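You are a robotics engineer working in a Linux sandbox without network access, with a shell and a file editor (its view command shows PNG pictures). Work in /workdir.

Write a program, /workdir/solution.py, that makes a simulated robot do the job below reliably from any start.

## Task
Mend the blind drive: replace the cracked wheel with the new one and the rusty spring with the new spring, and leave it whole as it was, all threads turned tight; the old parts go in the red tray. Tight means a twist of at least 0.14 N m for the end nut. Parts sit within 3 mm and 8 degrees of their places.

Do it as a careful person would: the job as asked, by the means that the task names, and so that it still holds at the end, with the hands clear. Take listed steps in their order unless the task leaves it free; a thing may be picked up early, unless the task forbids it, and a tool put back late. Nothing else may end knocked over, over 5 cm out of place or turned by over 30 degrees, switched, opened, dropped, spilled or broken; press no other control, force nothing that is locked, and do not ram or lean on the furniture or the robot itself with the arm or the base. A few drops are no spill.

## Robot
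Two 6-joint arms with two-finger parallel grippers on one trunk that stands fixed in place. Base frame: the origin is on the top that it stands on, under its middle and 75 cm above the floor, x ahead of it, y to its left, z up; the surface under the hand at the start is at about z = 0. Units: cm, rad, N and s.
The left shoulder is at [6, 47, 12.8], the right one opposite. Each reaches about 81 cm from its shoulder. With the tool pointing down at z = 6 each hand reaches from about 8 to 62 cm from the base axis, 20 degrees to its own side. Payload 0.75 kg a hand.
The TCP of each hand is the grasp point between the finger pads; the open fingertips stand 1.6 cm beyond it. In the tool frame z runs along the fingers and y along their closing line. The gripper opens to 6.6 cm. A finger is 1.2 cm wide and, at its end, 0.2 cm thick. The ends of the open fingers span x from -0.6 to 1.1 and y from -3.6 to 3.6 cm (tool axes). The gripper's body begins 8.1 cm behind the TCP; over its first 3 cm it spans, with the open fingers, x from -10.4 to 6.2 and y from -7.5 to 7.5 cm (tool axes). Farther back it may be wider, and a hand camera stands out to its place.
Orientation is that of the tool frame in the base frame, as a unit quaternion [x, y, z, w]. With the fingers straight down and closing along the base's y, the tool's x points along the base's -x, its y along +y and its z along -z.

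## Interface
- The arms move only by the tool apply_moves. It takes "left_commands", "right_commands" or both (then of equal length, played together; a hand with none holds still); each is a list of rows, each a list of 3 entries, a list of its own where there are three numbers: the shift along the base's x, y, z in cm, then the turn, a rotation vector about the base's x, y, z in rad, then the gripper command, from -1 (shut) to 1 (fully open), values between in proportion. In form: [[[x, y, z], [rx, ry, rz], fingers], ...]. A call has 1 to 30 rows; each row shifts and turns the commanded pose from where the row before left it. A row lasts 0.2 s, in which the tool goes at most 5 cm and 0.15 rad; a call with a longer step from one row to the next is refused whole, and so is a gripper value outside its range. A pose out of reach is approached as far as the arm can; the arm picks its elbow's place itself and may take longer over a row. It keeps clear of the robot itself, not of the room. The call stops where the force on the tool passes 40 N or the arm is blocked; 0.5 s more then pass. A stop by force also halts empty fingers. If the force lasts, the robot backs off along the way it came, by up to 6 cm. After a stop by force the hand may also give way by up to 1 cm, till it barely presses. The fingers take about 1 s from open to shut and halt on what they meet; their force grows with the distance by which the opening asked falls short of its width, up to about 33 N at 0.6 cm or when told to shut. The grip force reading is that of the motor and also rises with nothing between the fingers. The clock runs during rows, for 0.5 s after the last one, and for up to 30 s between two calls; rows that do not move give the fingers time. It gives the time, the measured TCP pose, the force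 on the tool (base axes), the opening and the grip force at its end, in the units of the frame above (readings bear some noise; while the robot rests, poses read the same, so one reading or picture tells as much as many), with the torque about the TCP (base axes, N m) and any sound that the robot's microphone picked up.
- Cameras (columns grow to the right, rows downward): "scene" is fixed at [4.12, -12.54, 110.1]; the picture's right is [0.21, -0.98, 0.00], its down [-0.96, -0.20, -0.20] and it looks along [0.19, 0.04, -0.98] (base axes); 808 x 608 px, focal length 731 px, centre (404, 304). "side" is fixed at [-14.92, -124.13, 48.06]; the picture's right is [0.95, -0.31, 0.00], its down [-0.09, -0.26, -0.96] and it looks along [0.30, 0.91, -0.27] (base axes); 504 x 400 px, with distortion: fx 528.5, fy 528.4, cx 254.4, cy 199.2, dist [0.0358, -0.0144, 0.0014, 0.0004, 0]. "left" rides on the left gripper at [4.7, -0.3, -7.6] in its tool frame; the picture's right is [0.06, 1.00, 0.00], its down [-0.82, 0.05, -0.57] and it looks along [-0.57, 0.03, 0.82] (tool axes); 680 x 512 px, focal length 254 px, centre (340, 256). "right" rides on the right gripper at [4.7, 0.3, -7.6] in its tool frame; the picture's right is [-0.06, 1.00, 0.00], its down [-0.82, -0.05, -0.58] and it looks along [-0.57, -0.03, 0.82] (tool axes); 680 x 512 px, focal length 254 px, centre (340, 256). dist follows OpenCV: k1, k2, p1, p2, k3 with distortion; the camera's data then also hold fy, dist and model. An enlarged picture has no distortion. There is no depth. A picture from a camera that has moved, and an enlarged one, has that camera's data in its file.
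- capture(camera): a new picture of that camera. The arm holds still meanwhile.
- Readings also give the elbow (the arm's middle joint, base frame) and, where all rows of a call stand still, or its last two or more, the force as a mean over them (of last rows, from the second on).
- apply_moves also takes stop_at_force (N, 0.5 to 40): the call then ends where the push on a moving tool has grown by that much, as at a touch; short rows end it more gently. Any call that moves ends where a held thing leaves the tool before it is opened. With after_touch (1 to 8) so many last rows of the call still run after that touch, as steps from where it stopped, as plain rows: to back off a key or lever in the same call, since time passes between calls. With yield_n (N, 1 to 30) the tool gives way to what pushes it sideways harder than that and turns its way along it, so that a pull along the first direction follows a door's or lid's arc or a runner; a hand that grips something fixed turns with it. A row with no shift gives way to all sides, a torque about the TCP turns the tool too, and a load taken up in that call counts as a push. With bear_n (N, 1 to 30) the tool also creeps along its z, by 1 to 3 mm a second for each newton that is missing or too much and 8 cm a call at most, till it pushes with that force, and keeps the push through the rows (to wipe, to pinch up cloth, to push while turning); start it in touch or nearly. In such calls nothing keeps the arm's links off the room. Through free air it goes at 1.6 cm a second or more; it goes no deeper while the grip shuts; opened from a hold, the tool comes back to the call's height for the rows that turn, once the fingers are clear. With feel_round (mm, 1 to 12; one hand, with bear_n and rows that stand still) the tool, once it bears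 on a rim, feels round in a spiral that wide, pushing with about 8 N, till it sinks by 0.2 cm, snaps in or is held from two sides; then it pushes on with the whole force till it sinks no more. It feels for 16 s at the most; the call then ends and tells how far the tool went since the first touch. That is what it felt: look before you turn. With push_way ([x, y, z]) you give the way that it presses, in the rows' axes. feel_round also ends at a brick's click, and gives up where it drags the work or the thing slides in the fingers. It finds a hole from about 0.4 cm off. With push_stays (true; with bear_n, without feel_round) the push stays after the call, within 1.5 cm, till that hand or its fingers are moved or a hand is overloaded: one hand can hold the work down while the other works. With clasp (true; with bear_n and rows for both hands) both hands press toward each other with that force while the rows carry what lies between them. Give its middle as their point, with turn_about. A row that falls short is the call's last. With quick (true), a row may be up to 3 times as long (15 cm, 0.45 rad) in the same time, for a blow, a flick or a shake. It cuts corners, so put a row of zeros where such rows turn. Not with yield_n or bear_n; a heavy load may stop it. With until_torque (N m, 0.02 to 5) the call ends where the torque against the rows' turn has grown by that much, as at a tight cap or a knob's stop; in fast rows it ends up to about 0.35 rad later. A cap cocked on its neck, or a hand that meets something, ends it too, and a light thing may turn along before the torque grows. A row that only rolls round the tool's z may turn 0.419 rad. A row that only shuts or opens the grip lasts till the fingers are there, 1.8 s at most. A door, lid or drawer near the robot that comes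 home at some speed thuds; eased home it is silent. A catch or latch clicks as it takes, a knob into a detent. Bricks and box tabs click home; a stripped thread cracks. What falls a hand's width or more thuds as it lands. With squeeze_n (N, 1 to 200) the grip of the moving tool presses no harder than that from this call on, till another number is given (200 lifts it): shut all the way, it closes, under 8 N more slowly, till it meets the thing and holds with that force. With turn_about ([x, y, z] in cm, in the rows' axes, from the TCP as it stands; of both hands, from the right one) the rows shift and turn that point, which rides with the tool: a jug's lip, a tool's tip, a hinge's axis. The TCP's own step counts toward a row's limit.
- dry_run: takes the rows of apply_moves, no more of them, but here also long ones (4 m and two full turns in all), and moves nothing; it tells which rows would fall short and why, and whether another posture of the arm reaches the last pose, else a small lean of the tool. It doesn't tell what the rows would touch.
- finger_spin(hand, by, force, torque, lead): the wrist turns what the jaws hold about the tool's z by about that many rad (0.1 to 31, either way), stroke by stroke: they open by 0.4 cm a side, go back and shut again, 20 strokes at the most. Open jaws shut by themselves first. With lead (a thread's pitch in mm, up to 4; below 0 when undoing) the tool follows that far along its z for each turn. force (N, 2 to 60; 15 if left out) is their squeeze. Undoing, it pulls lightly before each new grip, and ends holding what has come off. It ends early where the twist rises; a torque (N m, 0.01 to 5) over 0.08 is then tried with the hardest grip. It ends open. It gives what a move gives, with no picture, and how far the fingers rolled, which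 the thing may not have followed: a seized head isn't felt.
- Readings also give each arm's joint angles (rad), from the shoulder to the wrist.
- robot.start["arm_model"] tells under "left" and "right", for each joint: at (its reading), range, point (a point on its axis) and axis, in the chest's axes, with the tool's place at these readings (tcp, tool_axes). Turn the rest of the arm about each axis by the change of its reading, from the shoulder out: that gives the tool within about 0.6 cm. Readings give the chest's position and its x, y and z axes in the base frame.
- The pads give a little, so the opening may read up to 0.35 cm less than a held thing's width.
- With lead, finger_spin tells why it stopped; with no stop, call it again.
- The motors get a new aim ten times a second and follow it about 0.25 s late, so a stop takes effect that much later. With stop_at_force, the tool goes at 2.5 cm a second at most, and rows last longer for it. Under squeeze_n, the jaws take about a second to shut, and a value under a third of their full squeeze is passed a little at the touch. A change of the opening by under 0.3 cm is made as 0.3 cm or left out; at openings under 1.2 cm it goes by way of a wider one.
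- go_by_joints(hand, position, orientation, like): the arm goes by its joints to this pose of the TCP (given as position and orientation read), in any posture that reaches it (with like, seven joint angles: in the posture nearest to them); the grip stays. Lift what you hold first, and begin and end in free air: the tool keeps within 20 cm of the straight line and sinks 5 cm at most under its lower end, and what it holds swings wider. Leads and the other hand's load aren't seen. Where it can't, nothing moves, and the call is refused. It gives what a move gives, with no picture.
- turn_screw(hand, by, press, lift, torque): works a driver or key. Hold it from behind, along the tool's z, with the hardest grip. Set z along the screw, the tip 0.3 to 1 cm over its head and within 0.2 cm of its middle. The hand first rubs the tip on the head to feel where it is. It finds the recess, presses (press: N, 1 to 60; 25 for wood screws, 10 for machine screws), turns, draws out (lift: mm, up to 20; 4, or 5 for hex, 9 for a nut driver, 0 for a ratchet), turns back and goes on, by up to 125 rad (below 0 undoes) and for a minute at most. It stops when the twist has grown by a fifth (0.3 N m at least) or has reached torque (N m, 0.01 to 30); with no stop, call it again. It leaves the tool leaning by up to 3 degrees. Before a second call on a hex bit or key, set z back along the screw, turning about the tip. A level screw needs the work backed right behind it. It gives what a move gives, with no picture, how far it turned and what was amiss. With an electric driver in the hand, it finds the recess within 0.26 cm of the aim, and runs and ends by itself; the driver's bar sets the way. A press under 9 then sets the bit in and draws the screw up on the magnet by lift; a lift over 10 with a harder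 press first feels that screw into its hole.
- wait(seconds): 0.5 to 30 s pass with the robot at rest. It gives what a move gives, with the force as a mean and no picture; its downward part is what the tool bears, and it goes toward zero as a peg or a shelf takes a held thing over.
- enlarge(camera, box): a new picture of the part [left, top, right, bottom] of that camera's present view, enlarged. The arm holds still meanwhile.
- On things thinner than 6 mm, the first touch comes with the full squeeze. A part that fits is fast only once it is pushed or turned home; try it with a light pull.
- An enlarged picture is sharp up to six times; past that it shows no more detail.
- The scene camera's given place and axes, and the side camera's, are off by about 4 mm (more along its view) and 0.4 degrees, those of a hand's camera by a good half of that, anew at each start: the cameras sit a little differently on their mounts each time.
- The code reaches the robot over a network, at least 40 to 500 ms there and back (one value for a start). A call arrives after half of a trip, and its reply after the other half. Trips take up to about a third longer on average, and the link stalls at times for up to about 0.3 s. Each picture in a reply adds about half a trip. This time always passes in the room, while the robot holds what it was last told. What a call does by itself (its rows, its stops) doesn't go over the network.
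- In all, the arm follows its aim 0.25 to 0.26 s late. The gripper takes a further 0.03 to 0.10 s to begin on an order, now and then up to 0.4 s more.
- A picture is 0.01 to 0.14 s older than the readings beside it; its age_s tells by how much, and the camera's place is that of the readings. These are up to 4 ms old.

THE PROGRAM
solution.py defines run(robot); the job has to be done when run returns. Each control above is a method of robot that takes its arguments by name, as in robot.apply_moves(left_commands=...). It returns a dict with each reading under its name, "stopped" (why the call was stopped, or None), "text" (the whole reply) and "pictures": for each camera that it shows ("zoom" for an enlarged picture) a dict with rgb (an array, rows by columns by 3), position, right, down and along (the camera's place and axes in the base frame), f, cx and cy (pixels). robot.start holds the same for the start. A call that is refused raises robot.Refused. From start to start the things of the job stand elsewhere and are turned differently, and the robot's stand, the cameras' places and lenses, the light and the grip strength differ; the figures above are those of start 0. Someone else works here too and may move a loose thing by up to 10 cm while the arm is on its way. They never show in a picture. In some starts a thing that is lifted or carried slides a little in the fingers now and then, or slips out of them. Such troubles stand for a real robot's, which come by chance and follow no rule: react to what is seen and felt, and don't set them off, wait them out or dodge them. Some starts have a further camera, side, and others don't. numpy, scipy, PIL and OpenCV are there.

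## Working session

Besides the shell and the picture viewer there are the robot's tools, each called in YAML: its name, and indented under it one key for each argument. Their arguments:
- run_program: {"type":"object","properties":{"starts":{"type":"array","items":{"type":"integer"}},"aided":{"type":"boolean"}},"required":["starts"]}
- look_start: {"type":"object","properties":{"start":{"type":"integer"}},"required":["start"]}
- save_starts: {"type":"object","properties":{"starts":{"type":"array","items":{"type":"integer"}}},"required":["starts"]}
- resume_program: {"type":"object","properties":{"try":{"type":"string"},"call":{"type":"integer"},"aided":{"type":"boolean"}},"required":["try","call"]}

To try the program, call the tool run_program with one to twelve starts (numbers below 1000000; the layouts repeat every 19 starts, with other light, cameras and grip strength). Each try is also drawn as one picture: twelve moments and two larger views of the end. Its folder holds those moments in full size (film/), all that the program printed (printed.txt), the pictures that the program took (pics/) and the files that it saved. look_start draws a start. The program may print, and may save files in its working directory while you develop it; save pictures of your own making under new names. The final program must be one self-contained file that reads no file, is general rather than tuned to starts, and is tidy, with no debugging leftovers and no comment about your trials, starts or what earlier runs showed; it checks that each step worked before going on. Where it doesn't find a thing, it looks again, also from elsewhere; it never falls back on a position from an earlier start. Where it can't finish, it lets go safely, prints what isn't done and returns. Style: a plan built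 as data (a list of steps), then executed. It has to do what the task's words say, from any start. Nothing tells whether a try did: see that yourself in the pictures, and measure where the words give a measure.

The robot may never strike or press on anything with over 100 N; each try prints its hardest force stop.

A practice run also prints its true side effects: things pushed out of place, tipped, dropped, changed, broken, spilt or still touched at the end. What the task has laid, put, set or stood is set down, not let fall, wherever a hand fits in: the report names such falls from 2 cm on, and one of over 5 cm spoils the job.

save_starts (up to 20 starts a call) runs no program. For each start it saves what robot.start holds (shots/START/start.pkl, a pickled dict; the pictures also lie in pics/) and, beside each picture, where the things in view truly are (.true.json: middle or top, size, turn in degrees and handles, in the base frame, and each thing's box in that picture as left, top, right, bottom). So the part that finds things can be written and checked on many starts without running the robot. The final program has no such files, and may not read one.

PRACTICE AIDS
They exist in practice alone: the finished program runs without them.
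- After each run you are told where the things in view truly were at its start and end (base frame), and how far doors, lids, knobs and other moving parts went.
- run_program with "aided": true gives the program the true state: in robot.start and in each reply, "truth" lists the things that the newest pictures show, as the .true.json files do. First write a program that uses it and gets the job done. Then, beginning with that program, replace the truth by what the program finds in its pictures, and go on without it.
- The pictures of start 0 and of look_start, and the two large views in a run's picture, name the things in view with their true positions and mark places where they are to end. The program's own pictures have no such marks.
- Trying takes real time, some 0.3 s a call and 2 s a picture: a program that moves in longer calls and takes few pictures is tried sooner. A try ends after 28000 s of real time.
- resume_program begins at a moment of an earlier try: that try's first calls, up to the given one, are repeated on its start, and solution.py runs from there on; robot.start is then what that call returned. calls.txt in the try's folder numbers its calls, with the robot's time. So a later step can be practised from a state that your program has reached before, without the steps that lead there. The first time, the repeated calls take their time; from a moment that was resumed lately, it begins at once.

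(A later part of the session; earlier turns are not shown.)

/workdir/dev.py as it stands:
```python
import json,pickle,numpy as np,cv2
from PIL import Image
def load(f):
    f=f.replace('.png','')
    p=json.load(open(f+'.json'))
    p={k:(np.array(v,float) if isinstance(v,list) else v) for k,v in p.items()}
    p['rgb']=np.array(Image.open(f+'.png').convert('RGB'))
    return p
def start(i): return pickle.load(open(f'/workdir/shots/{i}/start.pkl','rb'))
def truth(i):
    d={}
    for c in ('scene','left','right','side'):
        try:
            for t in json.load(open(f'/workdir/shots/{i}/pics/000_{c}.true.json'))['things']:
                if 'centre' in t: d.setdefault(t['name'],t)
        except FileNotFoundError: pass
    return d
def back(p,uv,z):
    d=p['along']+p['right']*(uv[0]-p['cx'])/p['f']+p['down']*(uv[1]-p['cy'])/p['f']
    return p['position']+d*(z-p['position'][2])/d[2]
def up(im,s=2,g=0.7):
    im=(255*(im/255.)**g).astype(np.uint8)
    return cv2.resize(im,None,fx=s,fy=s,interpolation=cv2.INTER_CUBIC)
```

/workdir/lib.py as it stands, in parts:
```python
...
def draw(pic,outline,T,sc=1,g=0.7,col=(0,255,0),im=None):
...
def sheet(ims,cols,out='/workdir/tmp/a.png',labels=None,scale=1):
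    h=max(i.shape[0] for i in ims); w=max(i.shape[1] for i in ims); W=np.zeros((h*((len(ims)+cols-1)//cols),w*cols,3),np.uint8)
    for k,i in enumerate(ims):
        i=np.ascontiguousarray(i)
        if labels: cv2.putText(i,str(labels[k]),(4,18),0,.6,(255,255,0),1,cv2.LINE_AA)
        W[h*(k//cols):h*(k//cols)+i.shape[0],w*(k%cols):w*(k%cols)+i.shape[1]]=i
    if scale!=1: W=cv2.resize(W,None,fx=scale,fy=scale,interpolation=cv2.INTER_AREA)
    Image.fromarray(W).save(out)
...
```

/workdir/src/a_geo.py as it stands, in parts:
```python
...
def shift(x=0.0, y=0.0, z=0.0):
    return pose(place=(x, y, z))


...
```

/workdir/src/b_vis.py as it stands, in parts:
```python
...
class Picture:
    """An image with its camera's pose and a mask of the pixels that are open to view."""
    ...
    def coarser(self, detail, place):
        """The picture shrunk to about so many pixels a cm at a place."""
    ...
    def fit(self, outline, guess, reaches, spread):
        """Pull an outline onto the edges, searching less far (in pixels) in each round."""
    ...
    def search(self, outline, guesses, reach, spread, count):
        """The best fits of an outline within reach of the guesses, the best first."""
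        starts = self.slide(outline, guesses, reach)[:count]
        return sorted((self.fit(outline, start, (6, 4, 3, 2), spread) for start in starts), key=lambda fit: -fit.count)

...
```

```bash
cd /workdir; python3 - <<'E'
import glob,re,collections
C=collections.defaultdict(list)
for f in sorted(glob.glob('runs/020_*/printed.txt')):
    sank=None; first=None
    for l in open(f):
        m=re.search(r'grip sank (\S+)',l)
        if m: sank=float(m[1])
        m=re.search(r'RES (\w+) (\w+) rel (\S+) g \[.*?\] \S+ (\d+)',l)
        if m:
            C[m[1]].append((m[2],sank,int(m[4]),f[14:17])); sank=None
        if 'error' in l: print(f,l.strip())
for k,v in C.items():
    print(k,'free %d of %d'%(sum(x[0]=='free' for x in v),len(v)))
    if k in('first','regrip','letfall','pushguard','bridge'): print('    ',' '.join('%s%s/%+.2f'%(x[0][0],x[2] if x[0]!='free' else '',x[1]) for x in v))
E
grep -h "RES\|sank" runs/020_start306/printed.txt | head -30 | cut -c1-150
```

```text
first free 7 of 8
     f/-0.07 f/-0.19 f/-0.07 f/-0.20 f/-0.30 f/-0.05 f/-0.13 C0/-0.16
arm free 83 of 160
sideroll free 3 of 16
sidelift free 1 of 16
tiltlift free 2 of 16
cone free 3 of 18
tiltroll free 5 of 17
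bridge free 16 of 19
     C0/+0.12 C0/+0.14 f/+0.04 f/+0.20 f/+0.14 f/-0.01 f/+0.25 f/+0.03 f/+0.05 f/+0.05 f/+0.06 f/+0.10 f/+0.14 f/+0.14 f/+0.04 f/-0.18 f/+0.10 C0/+0.13 f/+0.12
regrip free 17 of 18
     f/-0.06 f/-0.06 f/-0.02 f/-0.24 f/-0.04 f/-0.09 f/-0.19 f/-0.16 f/-0.13 f/-0.11 f/-0.09 f/-0.09 f/-0.11 f/-0.09 f/-0.16 f/-0.22 f/-0.22 C10/-0.13
shake free 3 of 17
letfall free 14 of 16
     C0/-0.10 f/-0.04 f/-0.12 f/-0.17 f/-0.24 f/-0.07 f/-0.04 f/-0.18 f/-0.01 f/-0.08 f/-0.09 f/-0.07 f/-0.07 C10/-0.36 f/-0.22 f/-0.20
pushguard free 8 of 19
     f/+0.09 f/+0.13 C0/-0.02 C0/+0.16 C0/+0.07 C0/+0.10 C0/-0.03 f/-0.21 C0/+0.10 C0/+0.11 f/-0.04 f/-0.08 C0/+0.07 f/+0.16 f/+0.11 f/+0.18 C0/+0.08 C0/+0.05 C0/+0.17
[179 292s]    grip sank -0.13 [-2.8, 3.7, 0.1]
[182 299s] RES first free rel 1 g [35.7, 11.6, 3.9] -60.0 0 w [35.7, 11.6, 6.1] -59.0 1 F [-1.4, -1.0, -2.5]
[190 308s] RES arm free rel -1 g [35.7, 11.6, 3.9] -95.0 0 w [35.7, 11.6, 6.3] -96.0 0 F [1.5, -0.2, -4.1]
[198 318s] RES arm free rel 0 g [35.7, 11.6, 3.9] -56.0 0 w [35.7, 11.6, 6.3] -56.0 1 F [0.1, 0.1, -2.7]
[206 328s] RES arm CLING rel 0 g [35.7, 11.6, 5.5] -88.0 1 w [35.7, 11.5, 6.4] -88.0 1 F [1.0, 0.8, -3.1]
[211 334s] RES sideroll CLING rel 0 g [35.7, 11.6, 5.6] -88.0 1 w [35.7, 11.5, 6.4] -88.0 1 F [-0.9, 0.0, -3.2]
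[228 362s]    grip sank -0.18 [-3.5, 2.8, -0.5]
[230 364s] RES bridge free rel 0 g [35.7, 11.6, 3.9] -85.0 0 w [35.7, 11.5, 6.8] -85.0 1 F [-1.6, 2.4, -4.2]
[237 373s] RES arm free rel 10 g [35.7, 11.6, 3.9] -85.0 0 w [35.8, 11.5, 6.9] -45.0 1 F [-0.5, 0.1, -3.1]
[244 381s] RES arm free rel 0 g [35.7, 11.6, 3.9] -85.0 0 w [35.7, 11.5, 6.8] -85.0 0 F [-0.3, 0.2, -2.9]
[251 389s] RES arm free rel -9 g [35.7, 11.6, 3.9] -85.0 0 w [35.8, 11.5, 6.8] -124.0 0 F [-2.3, 2.2, -2.5]
[258 398s] RES arm free rel 1 g [35.7, 11.6, 3.9] -85.0 0 w [35.8, 11.5, 6.8] -84.0 0 F [-0.8, 1.6, -3.2]
[265 406s] RES arm free rel -9 g [35.7, 11.6, 3.9] -85.0 0 w [35.7, 11.5, 6.9] -124.0 0 F [-0.2, 0.6, -3.9]
[272 415s] RES arm free rel 1 g [35.7, 11.5, 3.9] -85.0 0 w [35.8, 11.5, 6.8] -84.0 0 F [-0.6, 1.1, -3.4]
[280 424s] RES arm free rel -8 g [35.7, 11.5, 3.9] -85.0 0 w [35.8, 11.5, 6.8] -123.0 0 F [-1.1, 1.3, -2.7]
[287 433s] RES arm free rel 2 g [35.7, 11.5, 3.9] -85.0 0 w [35.8, 11.5, 6.7] -83.0 0 F [-0.9, 1.0, -3.7]
[295 443s] RES arm free rel 0 g [35.7, 11.5, 3.9] -122.0 0 w [35.8, 11.5, 7.1] -122.0 0 F [-1.9, 1.1, -2.6]
[302 452s] RES arm free rel 10 g [35.7, 11.5, 3.9] -122.0 0 w [35.8, 11.5, 6.8] -82.0 1 F [-0.7, 1.1, -4.3]
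[309 460s] RES arm free rel 1 g [35.7, 11.5, 3.9] -122.0 0 w [35.8, 11.5, 6.8] -121.0 1 F [-2.0, 2.0, -3.4]
[316 469s] RES arm free rel 11 g [35.7, 11.5, 3.9] -122.0 0 w [35.8, 11.5, 6.8] -81.0 1 F [-0.4, 0.4, -3.9]
[323 478s] RES arm free rel 1 g [35.7, 11.5, 3.9] -122.0 0 w [35.8, 11.5, 7.0] -121.0 1 F [-2.4, 1.2, -2.7]
[330 486s] RES arm free rel 11 g [35.7, 11.5, 3.9] -122.0 0 w [35.8, 11.5, 6.7] -81.0 1 F [-0.4, 2.4, -3.0]
[337 495s] RES arm free rel 2 g [35.7, 11.5, 3.9] -122.0 0 w [35.8, 11.5, 7.1] -120.0 1 F [-0.1, 1.0, -3.1]
[344 504s] RES arm free rel 12 g [35.7, 11.5, 3.9] -122.0 0 w [35.7, 11.5, 7.2] -80.0 1 F [-0.8, 1.2, -2.4]
[351 512s] RES arm free rel 3 g [35.7, 11.5, 3.9] -122.0 0 w [35.7, 11.4, 6.8] -119.0 1 F [-0.8, 0.6, -2.7]
[358 520s] RES arm free rel 13 g [35.7, 11.5, 3.9] -122.0 0 w [35.8, 11.4, 6.8] -79.0 1 F [-0.9, 3.2, -3.1]
[365 529s] RES arm free rel 3 g [35.7, 11.5, 3.9] -122.0 0 w [35.8, 11.4, 6.9] -119.0 0 F [-1.2, 1.2, -3.6]
[372 537s] RES arm free rel 13 g [35.7, 11.5, 3.9] -122.0 0 w [35.8, 11.4, 6.9] -79.0 1 F [-1.2, 2.5, -3.5]
[379 546s] RES arm free rel 4 g [35.7, 11.5, 3.9] -122.0 0 w [35.8, 11.4, 6.8] -118.0 1 F [-1.8, 1.6, -2.9]
[386 554s] RES arm free rel 14 g [35.7, 11.5, 3.9] -122.0 0 w [35.8, 11.4, 6.9] -78.0 1 F [-0.5, 0.9, -3.1]
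```

```bash
cd /workdir; cat lib.py; sed -n 1,215p src/b_vis.py
```

```text
import glob,pickle,json,sys
for _f in sorted(glob.glob('/workdir/src/[a-y]_*.py')): exec(compile(open(_f).read(),_f,'exec'),globals())
from dev import start,truth,load,up
from PIL import Image
np.set_printoptions(suppress=True,linewidth=200,precision=3)
def draw(pic,outline,T,sc=1,g=0.7,col=(0,255,0),im=None):
    if im is None:
        im=(255*(pic.rgb/255.)**g).astype(np.uint8); im[...,2]=np.where(pic.open>0,im[...,2],np.minimum(im[...,2].astype(int)+50,255)); im=cv2.resize(im,None,fx=sc,fy=sc,interpolation=cv2.INTER_CUBIC)
    if outline is None: return im
    _,px,n=pic.trace(outline,T)
    if len(px)==0: return im
    o,s=pic.edges_across(px,n,2); ok=((abs(o)<1)&(s>1.5)).any(1)
    for u,k in zip(px,ok): cv2.circle(im,tuple(np.round(((u+.5)*sc-.5)*8).astype(int)),8,col if k else (255,0,0),-1,cv2.LINE_AA,3)
    return im
def sheet(ims,cols,out='/workdir/tmp/a.png',labels=None,scale=1):
    h=max(i.shape[0] for i in ims); w=max(i.shape[1] for i in ims); W=np.zeros((h*((len(ims)+cols-1)//cols),w*cols,3),np.uint8)
    for k,i in enumerate(ims):
        i=np.ascontiguousarray(i)
        if labels: cv2.putText(i,str(labels[k]),(4,18),0,.6,(255,255,0),1,cv2.LINE_AA)
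        W[h*(k//cols):h*(k//cols)+i.shape[0],w*(k%cols):w*(k%cols)+i.shape[1]]=i
    if scale!=1: W=cv2.resize(W,None,fx=scale,fy=scale,interpolation=cv2.INTER_AREA)
    Image.fromarray(W).save(out)
def views(run):
    out=[]
    for f in sorted(glob.glob((run if run[0]=='/' else f'/workdir/runs/{run}')+'/v*.pkl')):
        d=pickle.load(open(f,'rb')); d['file']=f[-7:-4]
        if 'jpg' in d: d['rgb']=cv2.imdecode(d['jpg'],1); d['pic']=Picture(d['rgb'],d['focal'],d['centre'],d['camera'],cv2.imdecode(d['open'],0))
        else: d['pic']=Picture(d['rgb'],d['focal'],d['centre'],d['camera']).without(*[apply(d['camera'],b) for b in d['blind']])
        out.append(d)
    return out
def g7(im): return (255*(im/255.)**.7).astype(np.uint8)

def tr(i,name): return [x for c in('scene','left','right','side') for x in json.load(open(f'/workdir/shots/{i}/pics/000_{c}.true.json'))['things'] if x['name']==name and 'centre' in x][0]
def trT(i,name):
    t=tr(i,name); return shift(*t['centre'][:2],t['foot_top_z'][0])@spin(np.radians(t['yaw']))
# ---------------------------------------------------------------- fitting outlines to pictures
# An outline is a function of the eye's place that gives the visible edge points of a thing,
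# one a row: the point and the edge's direction, in the thing's own frame.

FEWEST_POINTS = 25


def line(start, end, step=0.25, trim=0.15):
    start, end = np.array(start, float), np.array(end, float)
    length = norm(end - start)
    shares = np.linspace(trim / length, 1 - trim / length, max(int(length / step), 2))[:, None]
    return np.hstack([start + shares * (end - start), 0 * shares + (end - start) / length])


def arc(radius, z, middle=(0, 0), start=0.0, sweep=2 * np.pi, count=48):
    angle = start + (np.arange(count) + 0.5) / count * sweep
    cos, sin = np.cos(angle), np.sin(angle)
    return np.stack([middle[0] + radius * cos, middle[1] + radius * sin, z + 0 * cos, -sin, cos, 0 * cos], 1)


def lobes(radius, z, depth, count=10):
    angle = (np.arange(120) + 0.5) / 120 * 2 * np.pi
    out = np.stack([np.cos(angle), np.sin(angle), 0 * angle], 1)
    reach, slope = radius + depth * np.cos(count * angle), -count * depth * np.sin(count * angle)
    along = slope[:, None] * out + reach[:, None] * np.cross([0, 0, 1], out)
    return np.hstack([reach[:, None] * out + [0, 0, z], unit(along)])


def flanks(eye, radius, low, high):
    """The two lines along which a cylinder stands out against the ground."""
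    away = np.hypot(*eye[:2])
    if away < 1.15 * radius:
        return np.zeros((0, 6))
    angles = np.arctan2(eye[1], eye[0]) + np.arccos(radius / away) * np.array([-1, 1])
    feet = radius * np.stack([np.cos(angles), np.sin(angles)], 1)
    return np.vstack([line((*foot, low), (*foot, high), 0.15, 0.1) for foot in feet])


def behind_box(eye, points, low, high):
    ray = points - eye + 1e-9
    a, b = (np.array(low) - eye) / ray, (np.array(high) - eye) / ray
    return np.maximum(np.minimum(a, b).max(1), 0) < np.minimum(np.maximum(a, b).min(1), 1)


def behind_tube(eye, points, radius, low, high, bore=0.0):
    ray = points - eye + 1e-9
    square, along = (ray[:, :2] ** 2).sum(1), ray[:, :2] @ eye[:2]

    def crossings(r):
        half = np.sqrt(np.maximum(along ** 2 - square * (eye[:2] @ eye[:2] - r * r), 0))
        return (-along - half) / square, (-along + half) / square

    a, b = (low + 0.02 - eye[2]) / ray[:, 2], (high - 0.02 - eye[2]) / ray[:, 2]
    enter, leave = crossings(radius - 0.02)
    enter = np.maximum(np.maximum(enter, np.minimum(a, b)), 0)
    leave = np.minimum(np.minimum(leave, np.maximum(a, b)), 1)
    hidden = enter < leave
    if bore:
        bore_enter, bore_leave = crossings(bore + 0.02)
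        hidden &= (bore_enter > enter) | (bore_leave < leave)
    return hidden


def colour_dot(a, b):
    """Product of two colour gradients that counts a change of hue more than one of brightness."""
    return (a * b).mean(-1) + 3 * ((a * b).mean(-1) - a.mean(-1) * b.mean(-1))


@dataclass
class Fit:
    pose: np.ndarray
    support: float = 0.0            # share of the outline that lies on edges
    count: int = 0                  # its points that do
    weight: np.ndarray = None       # information on the pose, in the thing's axes


class Picture:
    """An image with its camera's pose and a mask of the pixels that are open to view."""

    def __init__(self, rgb, focal, centre, camera, mask=None):
        self.rgb, self.focal, self.centre, self.camera = rgb, focal, np.array(centre, float), camera
        self.size = np.array(rgb.shape[1::-1])
        self.tone = cv2.GaussianBlur(np.sqrt(rgb.astype(np.float32) + 4) * 16, (0, 0), 0.7)
        self.open = np.ones(rgb.shape[:2], np.uint8) if mask is None else mask

    @classmethod
    def of(cls, shot):
        axes = Rotation.from_matrix(np.array([shot['right'], shot['down'], shot['along']]).T).as_matrix()
        return cls(shot['rgb'], float(shot['f']), (shot['cx'] - 0.5, shot['cy'] - 0.5), pose(axes, shot['position']))

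    def without(self, *bodies):
        """The picture less what these bodies, given by their corners, cover."""
        mask = self.open.copy()
        for body in bodies:
            cv2.fillConvexPoly(mask, cv2.convexHull(self.project(body).astype(np.int32)), 0)
        return Picture(self.rgb, self.focal, self.centre, self.camera, mask)

    def coarser(self, detail, place):
        """The picture shrunk to about so many pixels a cm at a place."""
        factor = self.focal / norm(place - self.camera[:3, 3]) / detail
        if factor < 1.2:
            return self
        rgb, mask = (cv2.resize(image, None, fx=1 / factor, fy=1 / factor, interpolation=cv2.INTER_AREA)
                     for image in (self.rgb, self.open))
        return Picture(rgb, self.focal / factor, (self.centre + 0.5) / factor - 0.5, self.camera, mask)

    def project(self, points):
        seen = (points - self.camera[:3, 3]) @ self.camera[:3, :3]
        return self.centre + self.focal * seen[..., :2] / np.maximum(seen[..., 2:], 0.1)

    def sample(self, image, pixels):
        grid = pixels.astype(np.float32).reshape(len(pixels), -1, 2)
        values = cv2.remap(image, grid[..., 0], grid[..., 1], cv2.INTER_LINEAR, borderMode=cv2.BORDER_REPLICATE)
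        return values.reshape(pixels.shape[:-1] + image.shape[2:])

    def shows(self, pixels):
        inside = ((pixels > 3) & (pixels < self.size - 4)).all(-1)
        return inside & (self.sample(self.open, pixels) > 0)

    def colours(self, points):
        """The colours at points, and which of these are in view."""
        pixels = self.project(points)
        return self.sample(self.rgb, pixels).astype(np.float32), self.shows(pixels)

    def eye(self, frame):
        return apply(inv(frame), self.camera[:3, 3])

    def trace(self, outline, frame):
        """Points of an outline that are in view, with their pixels and the edge normals there."""
        edges = outline(self.eye(frame))
        points = apply(frame, edges[:, :3])
        pixels = self.project(points)
        along = unit(self.project(points + 1e-3 * edges[:, 3:] @ frame[:3, :3].T) - pixels)
        seen = self.shows(pixels) if len(edges) else np.zeros(0, bool)
        return edges[seen, :3], pixels[seen], along[seen, ::-1] * [-1, 1]

    def edges_across(self, pixels, normals, reach):
        """Offsets and strengths of the edges met along each normal."""
        steps, sideways = np.arange(-reach - 2, reach + 3.0), np.arange(-2, 3.0)
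        grid = (pixels[:, None, None] + steps[:, None, None] * normals[:, None, None]
                + sideways[:, None] * (normals[:, ::-1] * [1, -1])[:, None, None])
        profile = self.sample(self.tone, grid).mean(2)
        slope = (profile[:, 2:] - profile[:, :-2]) / 2
        strength = np.sqrt(np.maximum(colour_dot(slope, slope), 0))
        before, here, after = strength[:, :-2], strength[:, 1:-1], strength[:, 2:]
        peak = (here > before) & (here >= after) & (here > 1.2)
        offset = steps[2:-2] + 0.5 * (before - after) / np.minimum(before - 2 * here + after, -1e-6)
        return offset * peak, here * peak

    def fit(self, outline, guess, reaches, spread):
        """Pull an outline onto the edges, searching less far (in pixels) in each round."""
        frame, prior = guess, np.diag(1 / np.array(spread, float) ** 2)
        for reach in reaches:
            points, pixels, normals = self.trace(outline, frame)
            if len(points) < FEWEST_POINTS:
                return Fit(frame)
            offsets, strengths = self.edges_across(pixels, normals, reach + 1)
            view = inv(self.camera) @ frame
            seen = apply(view, points)
            pull = np.c_[normals, -(normals * seen[:, :2]).sum(1) / seen[:, 2]] * self.focal / seen[:, 2:]
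            pull = pull @ view[:3, :3]
            slope = np.hstack([pull, np.cross(points, pull)])
            rows, step = np.arange(len(points)), np.zeros(6)
            for sigma in np.maximum(reach * np.array([0.7, 0.6, 0.5, 0.4, 0.35, 0.3]), 0.8):
                near = np.exp(-0.5 * ((offsets - (slope @ step)[:, None]) / sigma) ** 2)
                best = (np.sqrt(np.minimum(strengths, 25)) * near).argmax(1)
                offset, strength = offsets[rows, best], strengths[rows, best]
                miss = offset - slope @ step
                trust = strength / (strength + 3) / (1 + (miss / (0.6 * sigma)) ** 2) / max(sigma, 1) ** 2 / 2
                weight = slope.T @ (slope * trust[:, None]) + prior
                step = np.linalg.solve(weight, slope.T @ (trust * offset) + prior @ step_between(frame, guess))
            frame = nudged(frame, step)
        good = (strength > 1.5) & (abs(offset - slope @ step) < 1.0)
        return Fit(frame, good.mean(), good.sum(), weight)

    def edge_field(self):
        """Edge direction at each pixel as a doubled-angle vector, so that the contrast's sign drops out."""
        gx, gy = (cv2.Sobel(self.tone, cv2.CV_32F, *order) / 8 for order in ((1, 0), (0, 1)))
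        xx, yy, xy = colour_dot(gx, gx), colour_dot(gy, gy), colour_dot(gx, gy)
        return cv2.GaussianBlur(np.dstack([xx - yy, 2 * xy]) * (self.open / (xx + yy + 9))[..., None], (0, 0), 1.2)

    def slide(self, outline, guesses, reach):
        """Slide each guess in its own plane, by about reach cm at most; the best matches come first."""
        field, matches = self.edge_field(), []
        for frame in guesses:
            points, pixels, normals = self.trace(outline, frame)
            if len(points) < FEWEST_POINTS:
                continue
            view = inv(self.camera) @ frame
            middle = apply(view, points.mean(0))
            span = int(reach * self.focal / max(middle[2], 5)) + 1
            corner = np.floor(pixels.min(0)).astype(int)
            cells = np.round(pixels - corner).astype(int)
            stencil = np.zeros((*(cells.max(0)[::-1] + 1), 2), np.float32)
            doubled = np.c_[normals[:, 0] ** 2 - normals[:, 1] ** 2, 2 * normals.prod(1)]
            np.add.at(stencil, (cells[:, 1], cells[:, 0]), doubled)
            window = cv2.warpAffine(field, np.float32([[1, 0, span - corner[0]], [0, 1, span - corner[1]]]),
                                    (stencil.shape[1] + 2 * span, stencil.shape[0] + 2 * span))
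            scores = cv2.matchTemplate(window, stencil, cv2.TM_CCORR)
            row, column = np.unravel_index(scores.argmax(), scores.shape)
            ray = middle + np.array([column - span, row - span, 0]) * middle[2] / self.focal
            moved = ray * (view[:3, 2] @ middle) / (view[:3, 2] @ ray) - middle
            matches.append((scores.max(), self.camera @ shift(*moved) @ view))
        return [frame for _, frame in sorted(matches, key=lambda match: -match[0])]

    def search(self, outline, guesses, reach, spread, count):
        """The best fits of an outline within reach of the guesses, the best first."""
        starts = self.slide(outline, guesses, reach)[:count]
        return sorted((self.fit(outline, start, (6, 4, 3, 2), spread) for start in starts), key=lambda fit: -fit.count)

    def lock(self, outline, guesses, reach, spread, details):
        """The best fit, found at the first of two details (pixels a cm) and refined at the second."""
        coarse, fine = (self.coarser(detail, guesses[0][:3, 3]) for detail in details)
        fits = coarse.search(outline, guesses, reach, spread, 5)
        return fine.fit(outline, fits[0].pose, (5, 4, 3, 2), spread) if fits else Fit(guesses[0])
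```

```bash
cd /workdir; cat > tmp/gd.py <<'E'
import sys; sys.path.insert(0,'/workdir')
from lib import *
import re
rows=[]; ims=[]; labs=[]
for run in sorted(glob.glob('/workdir/runs/020_*')):
    R={int(m[1]):(m[2],int(m[3])) for l in open(run+'/printed.txt') for m in [re.search(r'\[(\d+) \d+s\] RES \w+ (\w+) rel \S+ g \[.*?\] \S+ (\d+)',l)] if m}
    for f in sorted(glob.glob(run+'/v*.pkl')):
        d=pickle.load(open(f,'rb'))
        if d['tag']!='block' or d['call']-1 not in R: continue
        pic=Picture(cv2.imdecode(d['jpg'],1),d['focal'],d['centre'],d['camera'],cv2.imdecode(d['open'],0)).coarser(40,d['pose'][:3,3])
        a=pic.fit(guard_outline,d['pose'],(5,4,3,2),(0.05,0.05,0.03,.003,.003,.003))
        b=max((pic.fit(guard_outline,d['pose']@shift(z=z),(5,4,3,2),(0.05,0.05,0.1,.02,.02,.003)) for z in(1.6,1.9,2.2)),key=lambda f:f.support)
        rows.append((R[d['call']-1],round(a.support,2),a.count,round(b.support,2),b.count,round(d['support'],2),run[-3:]))
        if len(ims)<6 and len(rows)%7==0: ims.append(draw(pic,guard_outline,a.pose)); labs.append(rows[-1][:3])
for r in sorted(rows,key=lambda r:(r[0][0],r[1])): print(r)
sheet(ims,3,labels=labs,scale=.8)
E
python3 tmp/gd.py
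```

```text
(('CLING', 0), np.float64(0.49), np.int64(42), np.float64(0.74), np.int64(43), np.float64(0.9), '101')
(('CLING', 0), np.float64(0.5), np.int64(48), np.float64(0.76), np.int64(39), np.float64(0.89), '122')
(('CLING', 0), np.float64(0.5), np.int64(48), np.float64(0.9), np.int64(52), np.float64(0.89), '144')
(('CLING', 1), np.float64(0.51), np.int64(46), np.float64(0.71), np.int64(41), np.float64(0.88), '101')
(('CLING', 1), np.float64(0.51), np.int64(44), np.float64(0.84), np.int64(51), np.float64(0.87), '244')
(('CLING', 1), np.float64(0.54), np.int64(43), np.float64(0.74), np.int64(42), np.float64(0.87), '122')
(('CLING', 0), np.float64(0.54), np.int64(60), np.float64(0.75), np.int64(51), np.float64(0.88), '264')
(('CLING', 2), np.float64(0.54), np.int64(53), np.float64(0.81), np.int64(52), np.float64(0.89), '327')
(('CLING', 1), np.float64(0.55), np.int64(54), np.float64(0.66), np.int64(38), np.float64(0.89), '122')
(('CLING', 0), np.float64(0.55), np.int64(49), np.float64(0.81), np.int64(50), np.float64(0.85), '144')
(('CLING', 1), np.float64(0.55), np.int64(54), np.float64(0.85), np.int64(57), np.float64(0.83), '244')
(('CLING', 1), np.float64(0.55), np.int64(55), np.float64(0.89), np.int64(59), np.float64(0.86), '284')
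(('CLING', 1), np.float64(0.57), np.int64(59), np.float64(0.81), np.int64(50), np.float64(0.87), '264')
(('CLING', 0), np.float64(0.58), np.int64(57), np.float64(0.77), np.int64(47), np.float64(0.92), '101')
(('CLING', 0), np.float64(0.58), np.int64(49), np.float64(0.78), np.int64(40), np.float64(0.86), '122')
(('CLING', 2), np.float64(0.58), np.int64(41), np.float64(0.67), np.int64(32), np.float64(0.89), '122')
(('CLING', 1), np.float64(0.59), np.int64(61), np.float64(0.81), np.int64(57), np.float64(0.85), '264')
(('CLING', 2), np.float64(0.59), np.int64(55), np.float64(0.74), np.int64(45), np.float64(0.89), '327')
(('CLING', 2), np.float64(0.59), np.int64(58), np.float64(0.8), np.int64(49), np.float64(0.89), '327')
(('CLING', 0), np.float64(0.6), np.int64(60), np.float64(0.77), np.int64(44), np.float64(0.9), '122')
(('CLING', 2), np.float64(0.6), np.int64(58), np.float64(0.85), np.int64(58), np.float64(0.85), '144')
(('CLING', 2), np.float64(0.6), np.int64(59), np.float64(0.82), np.int64(51), np.float64(0.9), '327')
(('CLING', 2), np.float64(0.63), np.int64(59), np.float64(0.92), np.int64(60), np.float64(0.89), '244')
(('CLING', 1), np.float64(0.67), np.int64(58), np.float64(0.73), np.int64(41), np.float64(0.91), '101')
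(('CLING', 0), np.float64(0.67), np.int64(48), np.float64(0.87), np.int64(39), np.float64(0.89), '101')
(('CLING', 1), np.float64(0.67), np.int64(60), np.float64(0.95), np.int64(59), np.float64(0.89), '144')
(('free', 0), np.float64(0.74), np.int64(78), np.float64(0.42), np.int64(28), np.float64(0.93), '122')
(('free', 0), np.float64(0.8), np.int64(86), np.float64(0.37), np.int64(26), np.float64(0.93), '284')
(('free', 0), np.float64(0.82), np.int64(87), np.float64(0.39), np.int64(25), np.float64(0.93), '327')
(('free', 0), np.float64(0.85), np.int64(88), np.float64(0.33), np.int64(20), np.float64(0.98), '244')
(('free', 0), np.float64(0.86), np.int64(87), np.float64(0.41), np.int64(26), np.float64(0.98), '122')
(('free', 0), np.float64(0.86), np.int64(89), np.float64(0.41), np.int64(27), np.float64(0.95), '244')
(('free', 0), np.float64(0.86), np.int64(83), np.float64(0.41), np.int64(24), np.float64(0.98), '244')
(('free', 0), np.float64(0.86), np.int64(93), np.float64(0.43), np.int64(30), np.float64(0.95), '284')
(('free', 0), np.float64(0.86), np.int64(94), np.float64(0.31), np.int64(21), np.float64(0.98), '327')
(('free', 0), np.float64(0.87), np.int64(84), np.float64(0.39), np.int64(22), np.float64(0.97), '101')
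(('free', 0), np.float64(0.87), np.int64(97), np.float64(0.32), np.int64(24), np.float64(0.96), '264')
(('free', 0), np.float64(0.88), np.int64(88), np.float64(0.36), np.int64(21), np.float64(0.97), '101')
(('free', 0), np.float64(0.88), np.int64(89), np.float64(0.44), np.int64(29), np.float64(0.96), '144')
(('free', 0), np.float64(0.88), np.int64(96), np.float64(0.36), np.int64(25), np.float64(0.95), '144')
(('free', 0), np.float64(0.88), np.int64(96), np.float64(0.33), np.int64(23), np.float64(0.95), '264')
(('free', 0), np.float64(0.89), np.int64(101), np.float64(0.37), np.int64(28), np.float64(0.96), '264')
(('free', 0), np.float64(0.89), np.int64(99), np.float64(0.38), np.int64(27), np.float64(0.98), '264')
(('free', 0), np.float64(0.89), np.int64(97), np.float64(0.37), np.int64(28), np.float64(0.96), '284')
(('free', 0), np.float64(0.89), np.int64(97), np.float64(0.4), np.int64(27), np.float64(0.98), '284')
(('free', 0), np.float64(0.9), np.int64(66), np.float64(0.4), np.int64(18), np.float64(0.98), '101')
(('free', 0), np.float64(0.9), np.int64(102), np.float64(0.41), np.int64(32), np.float64(0.93), '327')
(('free', 0), np.float64(0.91), np.int64(89), np.float64(0.4), np.int64(26), np.float64(0.96), '244')
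(('free', 0), np.float64(0.91), np.int64(97), np.float64(0.36), np.int64(25), np.float64(0.94), '327')
(('free', 0), np.float64(0.91), np.int64(98), np.float64(0.32), np.int64(22), np.float64(0.94), '327')
(('free', 0), np.float64(0.92), np.int64(99), np.float64(0.39), np.int64(28), np.float64(0.98), '284')
(('free', 0), np.float64(0.93), np.int64(99), np.float64(0.38), np.int64(26), np.float64(0.98), '144')
(('free', 0), np.float64(0.93), np.int64(99), np.float64(0.34), np.int64(23), np.float64(0.98), '244')
(('free', 0), np.float64(0.93), np.int64(92), np.float64(0.41), np.int64(24), np.float64(1.0), '244')
```

```bash
cd /workdir; ls runs/020_start244/pics | tail -8; cat runs/020_start244/pics/$(ls runs/020_start244/pics | grep json | grep -v true | tail -1) | head -c 900; echo; grep -h "RES" runs/020_*/printed.txt | awk '{ if ($12>=5) print }' | cut -c1-120; tail -5 runs/020_start244/calls.txt; cat dev.py
```

```text
541_left.json
541_left.png
562_left.json
562_left.png
563_zoom.json
563_zoom.png
572_left.json
572_left.png
{"position": [33.81, 19.37, 15.99], "right": [0.6728, 0.7391, -0.0324], "down": [0.6232, -0.5425, 0.5633], "along": [0.3988, -0.3992, -0.8256], "f": 254.0, "cx": 340.0, "cy": 256.0, "age_s": 0.038}
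[247 431s] RES arm CLING rel 0 g [38.2, 8.9, 5.7] 169.0 0 w [38.2, 8.9, 6.5] 169.0 0 F [-0.5, 0.0, -2.2]
[256 450s] RES letfall free rel 1 g [38.2, 8.9, 3.9] 165.0 0 w [38.3, 8.9, 6.6] 166.0 0 F [0.4, -0.3, -2.3]
[311 531s] RES arm CLING rel 0 g [38.3, 8.9, 5.9] 168.0 0 w [38.3, 8.9, 6.7] 168.0 0 F [1.8, -1.0, -3.4]
[329 563s] RES bridge free rel 3 g [38.3, 8.9, 3.9] 168.0 0 w [38.3, 8.9, 6.6] 171.0 0 F [-0.4, 0.0, -3.0]
[338 575s] RES arm CLING rel 0 g [38.3, 8.9, 5.9] 131.0 0 w [38.3, 8.9, 6.7] 131.0 0 F [0.4, -0.3, -3.2]
[340 580s] RES sidelift CLING rel 0 g [38.2, 8.9, 5.7] 131.0 0 w [38.2, 8.9, 6.5] 131.0 0 F [-1.3, 2.0, -2.0]
[343 584s] RES tiltlift CLING rel 0 g [38.3, 8.9, 5.5] 132.0 2 w [38.3, 8.9, 6.4] 132.0 2 F [5.4, -5.6, -1.7]
[348 591s] RES sideroll CLING rel 0 g [38.3, 8.9, 5.6] 133.0 1 w [38.3, 8.9, 6.5] 133.0 1 F [1.7, -1.9, -4.3]
[359 612s] RES regrip free rel 0 g [38.3, 8.9, 3.9] 133.0 0 w [38.3, 8.8, 6.6] 133.0 0 F [0.2, -0.5, -2.5]
[369 625s] RES arm free rel -1 g [38.3, 8.9, 3.9] 173.0 0 w [38.3, 8.8, 6.7] 172.0 0 F [0.4, -1.4, -1.9]
[378 637s] RES arm free rel 0 g [38.3, 8.9, 3.9] 137.0 0 w [38.3, 8.8, 7.0] 137.0 1 F [-0.4, 0.3, -2.9]
[386 648s] RES arm free rel 0 g [38.3, 8.9, 3.9] 102.0 0 w [38.3, 8.8, 6.9] 102.0 1 F [1.1, -0.2, -2.9]
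[394 660s] RES arm CLING rel 0 g [38.3, 8.9, 5.9] 142.0 0 w [38.3, 8.9, 6.7] 142.0 0 F [2.6, -1.6, -3.3]
[399 667s] RES tiltroll free rel 2 g [38.3, 8.8, 3.9] 141.0 0 w [38.3, 8.8, 6.8] 143.0 2 F [-1.7, 2.5, 0.7]
[407 678s] RES arm free rel 0 g [38.3, 8.8, 4.0] 104.0 0 w [38.3, 8.9, 6.8] 104.0 0 F [2.5, -0.3, -2.3]
[415 689s] RES arm free rel -1 g [38.3, 8.9, 3.9] 145.0 0 w [38.3, 8.9, 6.8] 144.0 0 F [0.2, -0.3, -3.3]
[423 701s] RES arm CLING rel 0 g [38.3, 8.9, 5.9] 134.0 0 w [38.3, 8.8, 6.7] 104.0 0 F [0.9, -2.1, -2.3]
[442 730s] RES pushguard free rel 0 g [38.3, 8.8, 3.9] 135.0 0 w [38.3, 8.9, 6.6] 105.0 1 F [0.5, -0.3, -2.8]
[451 743s] RES arm CLING rel 0 g [38.3, 8.9, 5.9] 175.0 0 w [38.3, 8.9, 6.7] 145.0 0 F [1.0, -0.8, -2.7]
[455 750s] RES shake CLING rel 0 g [38.3, 8.8, 5.9] 175.0 0 w [38.3, 8.8, 6.8] 145.0 0 F [1.5, -2.5, -1.5]
[465 768s] RES letfall free rel 0 g [38.3, 8.8, 3.9] 175.0 0 w [38.3, 8.8, 6.6] 145.0 0 F [0.8, 0.2, -2.5]
[474 781s] RES arm CLING rel 0 g [38.3, 8.8, 5.9] 136.0 0 w [38.3, 8.8, 6.7] 106.0 0 F [0.3, 1.4, -2.9]
[476 788s] RES cone CLING rel 0 g [38.3, 8.8, 5.5] 136.0 1 w [38.3, 8.8, 6.4] 106.0 1 F [2.5, -1.9, -4.7]
[485 806s] RES letfall free rel 0 g [38.3, 8.8, 3.9] 135.0 0 w [38.3, 8.8, 6.8] 105.0 0 F [0.5, 0.0, -3.1]
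[495 819s] RES arm free rel 0 g [38.3, 8.8, 3.9] 101.0 0 w [38.3, 8.8, 6.8] 71.0 0 F [0.8, 0.2, -2.4]
[503 830s] RES arm CLING rel 0 g [38.2, 8.8, 5.6] 141.0 9 w [38.3, 8.8, 6.8] 111.0 0 F [0.6, -1.1, -3.7]
[521 858s] RES pushguard CLING rel 0 g [38.3, 8.8, 5.6] 141.0 0 w [38.3, 8.8, 6.5] 111.0 0 F [0.8, 0.1, -3.3]
[324 498s] RES arm CLING rel 0 g [37.0, 15.9, 5.8] 21.0 0 w [37.0, 15.9, 6.7] 21.0 0 F [0.8, -0.5, -2.7]
[326 503s] RES sidelift CLING rel 0 g [37.0, 15.9, 5.8] 21.0 0 w [37.0, 15.9, 6.7] 21.0 0 F [-0.3, -1.8, -2.6]
[337 523s] RES regrip free rel -1 g [37.1, 15.8, 3.9] 21.0 0 w [37.0, 15.9, 6.7] 20.0 0 F [0.2, -0.6, -2.7]
[346 533s] RES arm CLING rel 0 g [37.1, 15.9, 5.9] 60.0 1 w [37.1, 15.8, 6.7] 60.0 1 F [0.2, -0.4, -3.5]
[355 551s] RES letfall free rel 0 g [37.0, 15.9, 3.9] 59.0 0 w [37.0, 15.9, 6.6] 59.0 0 F [0.2, -0.7, -3.2]
[365 562s] RES arm CLING rel 0 g [37.0, 15.9, 5.2] 98.0 10 w [37.0, 15.9, 6.5] 98.0 1 F [-0.4, -1.0, -3.8]
[369 569s] RES shake free rel 1 g [37.0, 15.9, 3.9] 98.0 0 w [37.0, 15.9, 6.5] 99.0 1 F [1.6, -0.7, -2.0]
[378 580s] RES arm CLING rel 0 g [37.1, 15.9, 5.8] 60.0 0 w [37.1, 15.8, 6.6] 60.0 0 F [1.1, -1.0, -2.6]
[383 586s] RES tiltroll CLING rel 0 g [37.0, 15.8, 5.6] 61.0 2 w [37.0, 15.9, 6.5] 61.0 2 F [4.2, -4.3, -2.3]
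[400 613s] RES bridge free rel 0 g [37.1, 15.8, 3.9] 61.0 0 w [37.0, 15.9, 6.6] 61.0 0 F [1.0, 0.5, -1.4]
[410 625s] RES arm CLING rel 0 g [37.0, 15.9, 5.9] 26.0 0 w [37.0, 15.9, 6.7] 26.0 0 F [2.5, -0.8, -4.2]
[412 631s] RES cone CLING rel 0 g [37.0, 15.9, 5.4] 29.0 2 w [37.0, 15.9, 6.3] 29.0 2 F [2.4, -0.7, -5.7]
[414 635s] RES tiltlift CLING rel 0 g [37.1, 15.9, 5.7] 30.0 2 w [37.0, 15.9, 6.6] 30.0 2 F [1.8, -1.3, -6.0]
[418 641s] RES shake CLING rel 0 g [37.1, 15.9, 5.7] 30.0 1 w [37.0, 15.8, 6.5] 30.0 1 F [2.3, -1.9, -3.4]
[421 646s] RES sidelift CLING rel 0 g [37.1, 15.9, 5.4] 29.0 9 w [37.0, 15.9, 6.6] 29.0 1 F [0.1, -1.4, -3.3]
[439 674s] RES bridge free rel -1 g [37.0, 15.8, 3.9] 28.0 0 w [37.0, 15.9, 6.6] 27.0 0 F [1.6, -1.5, -3.1]
[448 685s] RES arm CLING rel 0 g [37.0, 15.9, 5.7] 67.0 0 w [37.0, 15.9, 6.5] 67.0 0 F [0.5, -1.2, -2.9]
[453 691s] RES tiltroll CLING rel 0 g [37.0, 15.9, 5.7] 67.0 2 w [37.0, 15.9, 6.6] 67.0 2 F [-2.9, 2.6, -1.3]
[456 698s] RES cone free rel 2 g [37.0, 15.9, 3.9] 72.0 0 w [37.0, 15.9, 6.5] 74.0 2 F [0.3, 0.3, -3.3]
[465 709s] RES arm CLING rel 0 g [37.0, 15.9, 5.6] 35.0 0 w [37.0, 15.9, 6.4] 35.0 0 F [1.0, -0.9, -3.9]
[476 727s] RES regrip free rel -1 g [37.0, 15.9, 3.9] 35.0 0 w [37.0, 15.9, 6.5] 34.0 0 F [1.1, -0.8, -3.1]
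[485 738s] RES arm free rel 0 g [37.0, 15.9, 3.9] 74.0 0 w [37.0, 15.9, 6.5] 74.0 0 F [0.1, -0.7, -2.5]
[494 749s] RES arm CLING rel 0 g [37.0, 15.9, 5.1] 36.0 10 w [37.0, 15.9, 6.4] 36.0 0 F [2.2, -0.4, -3.5]
[514 775s] RES pushguard free rel 0 g [37.0, 15.8, 3.9] 36.0 0 w [37.1, 15.8, 6.6] 36.0 0 F [0.2, -0.5, -1.7]
[390 656s] RES arm CLING rel 0 g [26.5, 8.4, 5.8] 154.0 0 w [26.5, 8.4, 6.7] -176.0 0 F [0.8, -0.7, -2.6]
[409 688s] RES bridge free rel 0 g [26.5, 8.4, 3.9] 152.0 0 w [26.5, 8.5, 6.6] -178.0 0 F [-0.5, -1.3, -3.5]
[427 713s] RES arm CLING rel 0 g [26.5, 8.5, 5.8] 153.0 0 w [26.5, 8.5, 6.6] -177.0 0 F [2.0, -1.5, -3.5]
[432 720s] RES tiltroll CLING rel 0 g [26.5, 8.5, 5.7] 154.0 2 w [26.5, 8.5, 6.5] -176.0 2 F [-1.1, 3.0, -1.6]
[441 738s] RES letfall free rel -1 g [26.5, 8.5, 3.9] 155.0 0 w [26.5, 8.5, 6.7] -176.0 0 F [0.7, -0.6, -2.8]
[460 763s] RES arm free rel 1 g [26.5, 8.5, 3.9] 156.0 0 w [26.5, 8.5, 6.8] -173.0 0 F [-0.5, -0.8, -3.0]
[469 776s] RES arm CLING rel 0 g [26.5, 8.5, 5.9] 118.0 0 w [26.5, 8.5, 6.8] 148.0 0 F [-0.9, 0.4, -2.5]
[473 783s] RES shake CLING rel 0 g [26.5, 8.4, 6.0] 119.0 0 w [26.5, 8.4, 6.9] 149.0 0 F [-0.3, -0.1, -2.4]
[475 788s] RES tiltlift CLING rel 0 g [26.5, 8.5, 5.8] 119.0 2 w [26.5, 8.5, 6.7] 149.0 2 F [3.6, -4.2, -2.1]
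[493 819s] RES bridge free rel 0 g [26.5, 8.5, 3.9] 120.0 0 w [26.5, 8.5, 6.6] 150.0 0 F [0.4, -1.1, -2.4]
[503 832s] RES arm CLING rel 0 g [26.5, 8.5, 5.8] 160.0 0 w [26.5, 8.5, 6.7] -170.0 0 F [1.1, -0.9, -2.6]
[514 853s] RES regrip free rel 1 g [26.5, 8.4, 3.9] 160.0 0 w [26.5, 8.4, 6.7] -169.0 0 F [0.4, -0.3, -3.1]
[523 866s] RES arm CLING rel 0 g [26.5, 8.5, 5.8] 122.0 0 w [26.5, 8.5, 6.7] 152.0 0 F [0.5, 0.1, -2.8]
[381 570s] RES arm CLING rel 0 g [28.3, 4.1, 5.4] 15.0 1 w [28.3, 4.1, 6.3] 45.0 1 F [-1.6, 2.2, -4.6]
[383 576s] RES cone CLING rel 0 g [28.3, 4.1, 5.6] 12.0 2 w [28.3, 4.1, 6.5] 42.0 2 F [-1.0, 1.9, -4.5]
[385 581s] RES tiltlift CLING rel 0 g [28.3, 4.0, 5.7] 11.0 1 w [28.3, 4.0, 6.6] 41.0 1 F [-3.2, 4.8, -1.2]
[388 585s] RES sidelift CLING rel 0 g [28.3, 4.1, 5.4] 11.0 1 w [28.3, 4.1, 6.3] 41.0 1 F [-0.4, -0.5, -3.9]
[406 613s] RES bridge free rel 0 g [28.3, 4.1, 3.9] 10.0 0 w [28.3, 4.1, 6.5] 40.0 0 F [0.5, -1.3, -2.5]
[415 623s] RES arm free rel 0 g [28.3, 4.0, 3.9] 45.0 0 w [28.3, 4.0, 6.5] 75.0 0 F [0.2, 0.3, -3.2]
[424 634s] RES arm CLING rel 0 g [28.3, 4.0, 5.8] 5.0 1 w [28.3, 4.0, 6.6] 35.0 0 F [0.4, -0.7, -2.8]
[429 640s] RES sideroll free rel 0 g [28.3, 4.0, 3.9] 5.0 0 w [28.3, 4.0, 6.6] 35.0 0 F [-0.6, -0.4, -1.8]
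[439 651s] RES arm CLING rel 0 g [28.3, 4.0, 5.7] 42.0 0 w [28.3, 4.0, 6.5] 72.0 0 F [-0.3, -0.8, -3.4]
[443 657s] RES shake CLING rel 0 g [28.3, 4.0, 5.7] 42.0 0 w [28.3, 4.0, 6.5] 72.0 0 F [-0.1, -0.2, -4.8]
[448 664s] RES tiltroll free rel -10 g [28.4, 4.0, 3.9] 51.0 0 w [28.3, 4.0, 6.3] 71.0 2 F [-3.5, 5.1, -2.4]
[457 674s] RES arm CLING rel 0 g [28.4, 4.0, 5.7] 31.0 1 w [28.4, 4.0, 6.5] 31.0 1 F [-0.5, -0.7, -2.5]
[468 692s] RES regrip free rel 0 g [28.3, 4.0, 3.9] 30.0 0 w [28.3, 4.0, 6.6] 30.0 0 F [0.1, -0.8, -3.3]
[478 702s] RES arm CLING rel 0 g [28.3, 4.0, 5.7] 69.0 0 w [28.4, 3.9, 6.6] 69.0 0 F [0.0, -0.4, -3.2]
[487 719s] RES letfall free rel 0 g [28.3, 4.0, 3.9] 64.0 0 w [28.3, 4.0, 6.7] 64.0 0 F [0.0, -1.2, -2.9]
[496 730s] RES arm CLING rel 0 g [28.3, 3.9, 5.9] 102.0 0 w [28.3, 3.9, 6.8] 102.0 0 F [1.3, 0.1, -2.4]
[514 755s] RES pushguard free rel 1 g [28.4, 4.0, 3.9] 103.0 0 w [28.4, 4.0, 6.6] 104.0 0 F [-0.1, -0.5, -2.4]
[523 766s] RES arm CLING rel 0 g [28.3, 4.0, 5.6] 65.0 0 w [28.3, 4.0, 6.5] 65.0 0 F [1.1, -0.8, -3.6]
520 782.1 s apply_moves
521 783.1 s apply_moves
522 785.4 s apply_moves
523 786.8 s apply_moves
524 786.9 s capture
import json,pickle,numpy as np,cv2
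from PIL import Image
def load(f):
    f=f.replace('.png','')
    p=json.load(open(f+'.json'))
    p={k:(np.array(v,float) if isinstance(v,list) else v) for k,v in p.items()}
    p['rgb']=np.array(Image.open(f+'.png').convert('RGB'))
    return p
def start(i): return pickle.load(open(f'/workdir/shots/{i}/start.pkl','rb'))
def truth(i):
    d={}
    for c in ('scene','left','right','side'):
        try:
            for t in json.load(open(f'/workdir/shots/{i}/pics/000_{c}.true.json'))['things']:
                if 'centre' in t: d.setdefault(t['name'],t)
        except FileNotFoundError: pass
    return d
def back(p,uv,z):
    d=p['along']+p['right']*(uv[0]-p['cx'])/p['f']+p['down']*(uv[1]-p['cy'])/p['f']
    return p['position']+d*(z-p['position'][2])/d[2]
def up(im,s=2,g=0.7):
    im=(255*(im/255.)**g).astype(np.uint8)
    return cv2.resize(im,None,fx=s,fy=s,interpolation=cv2.INTER_CUBIC)
```

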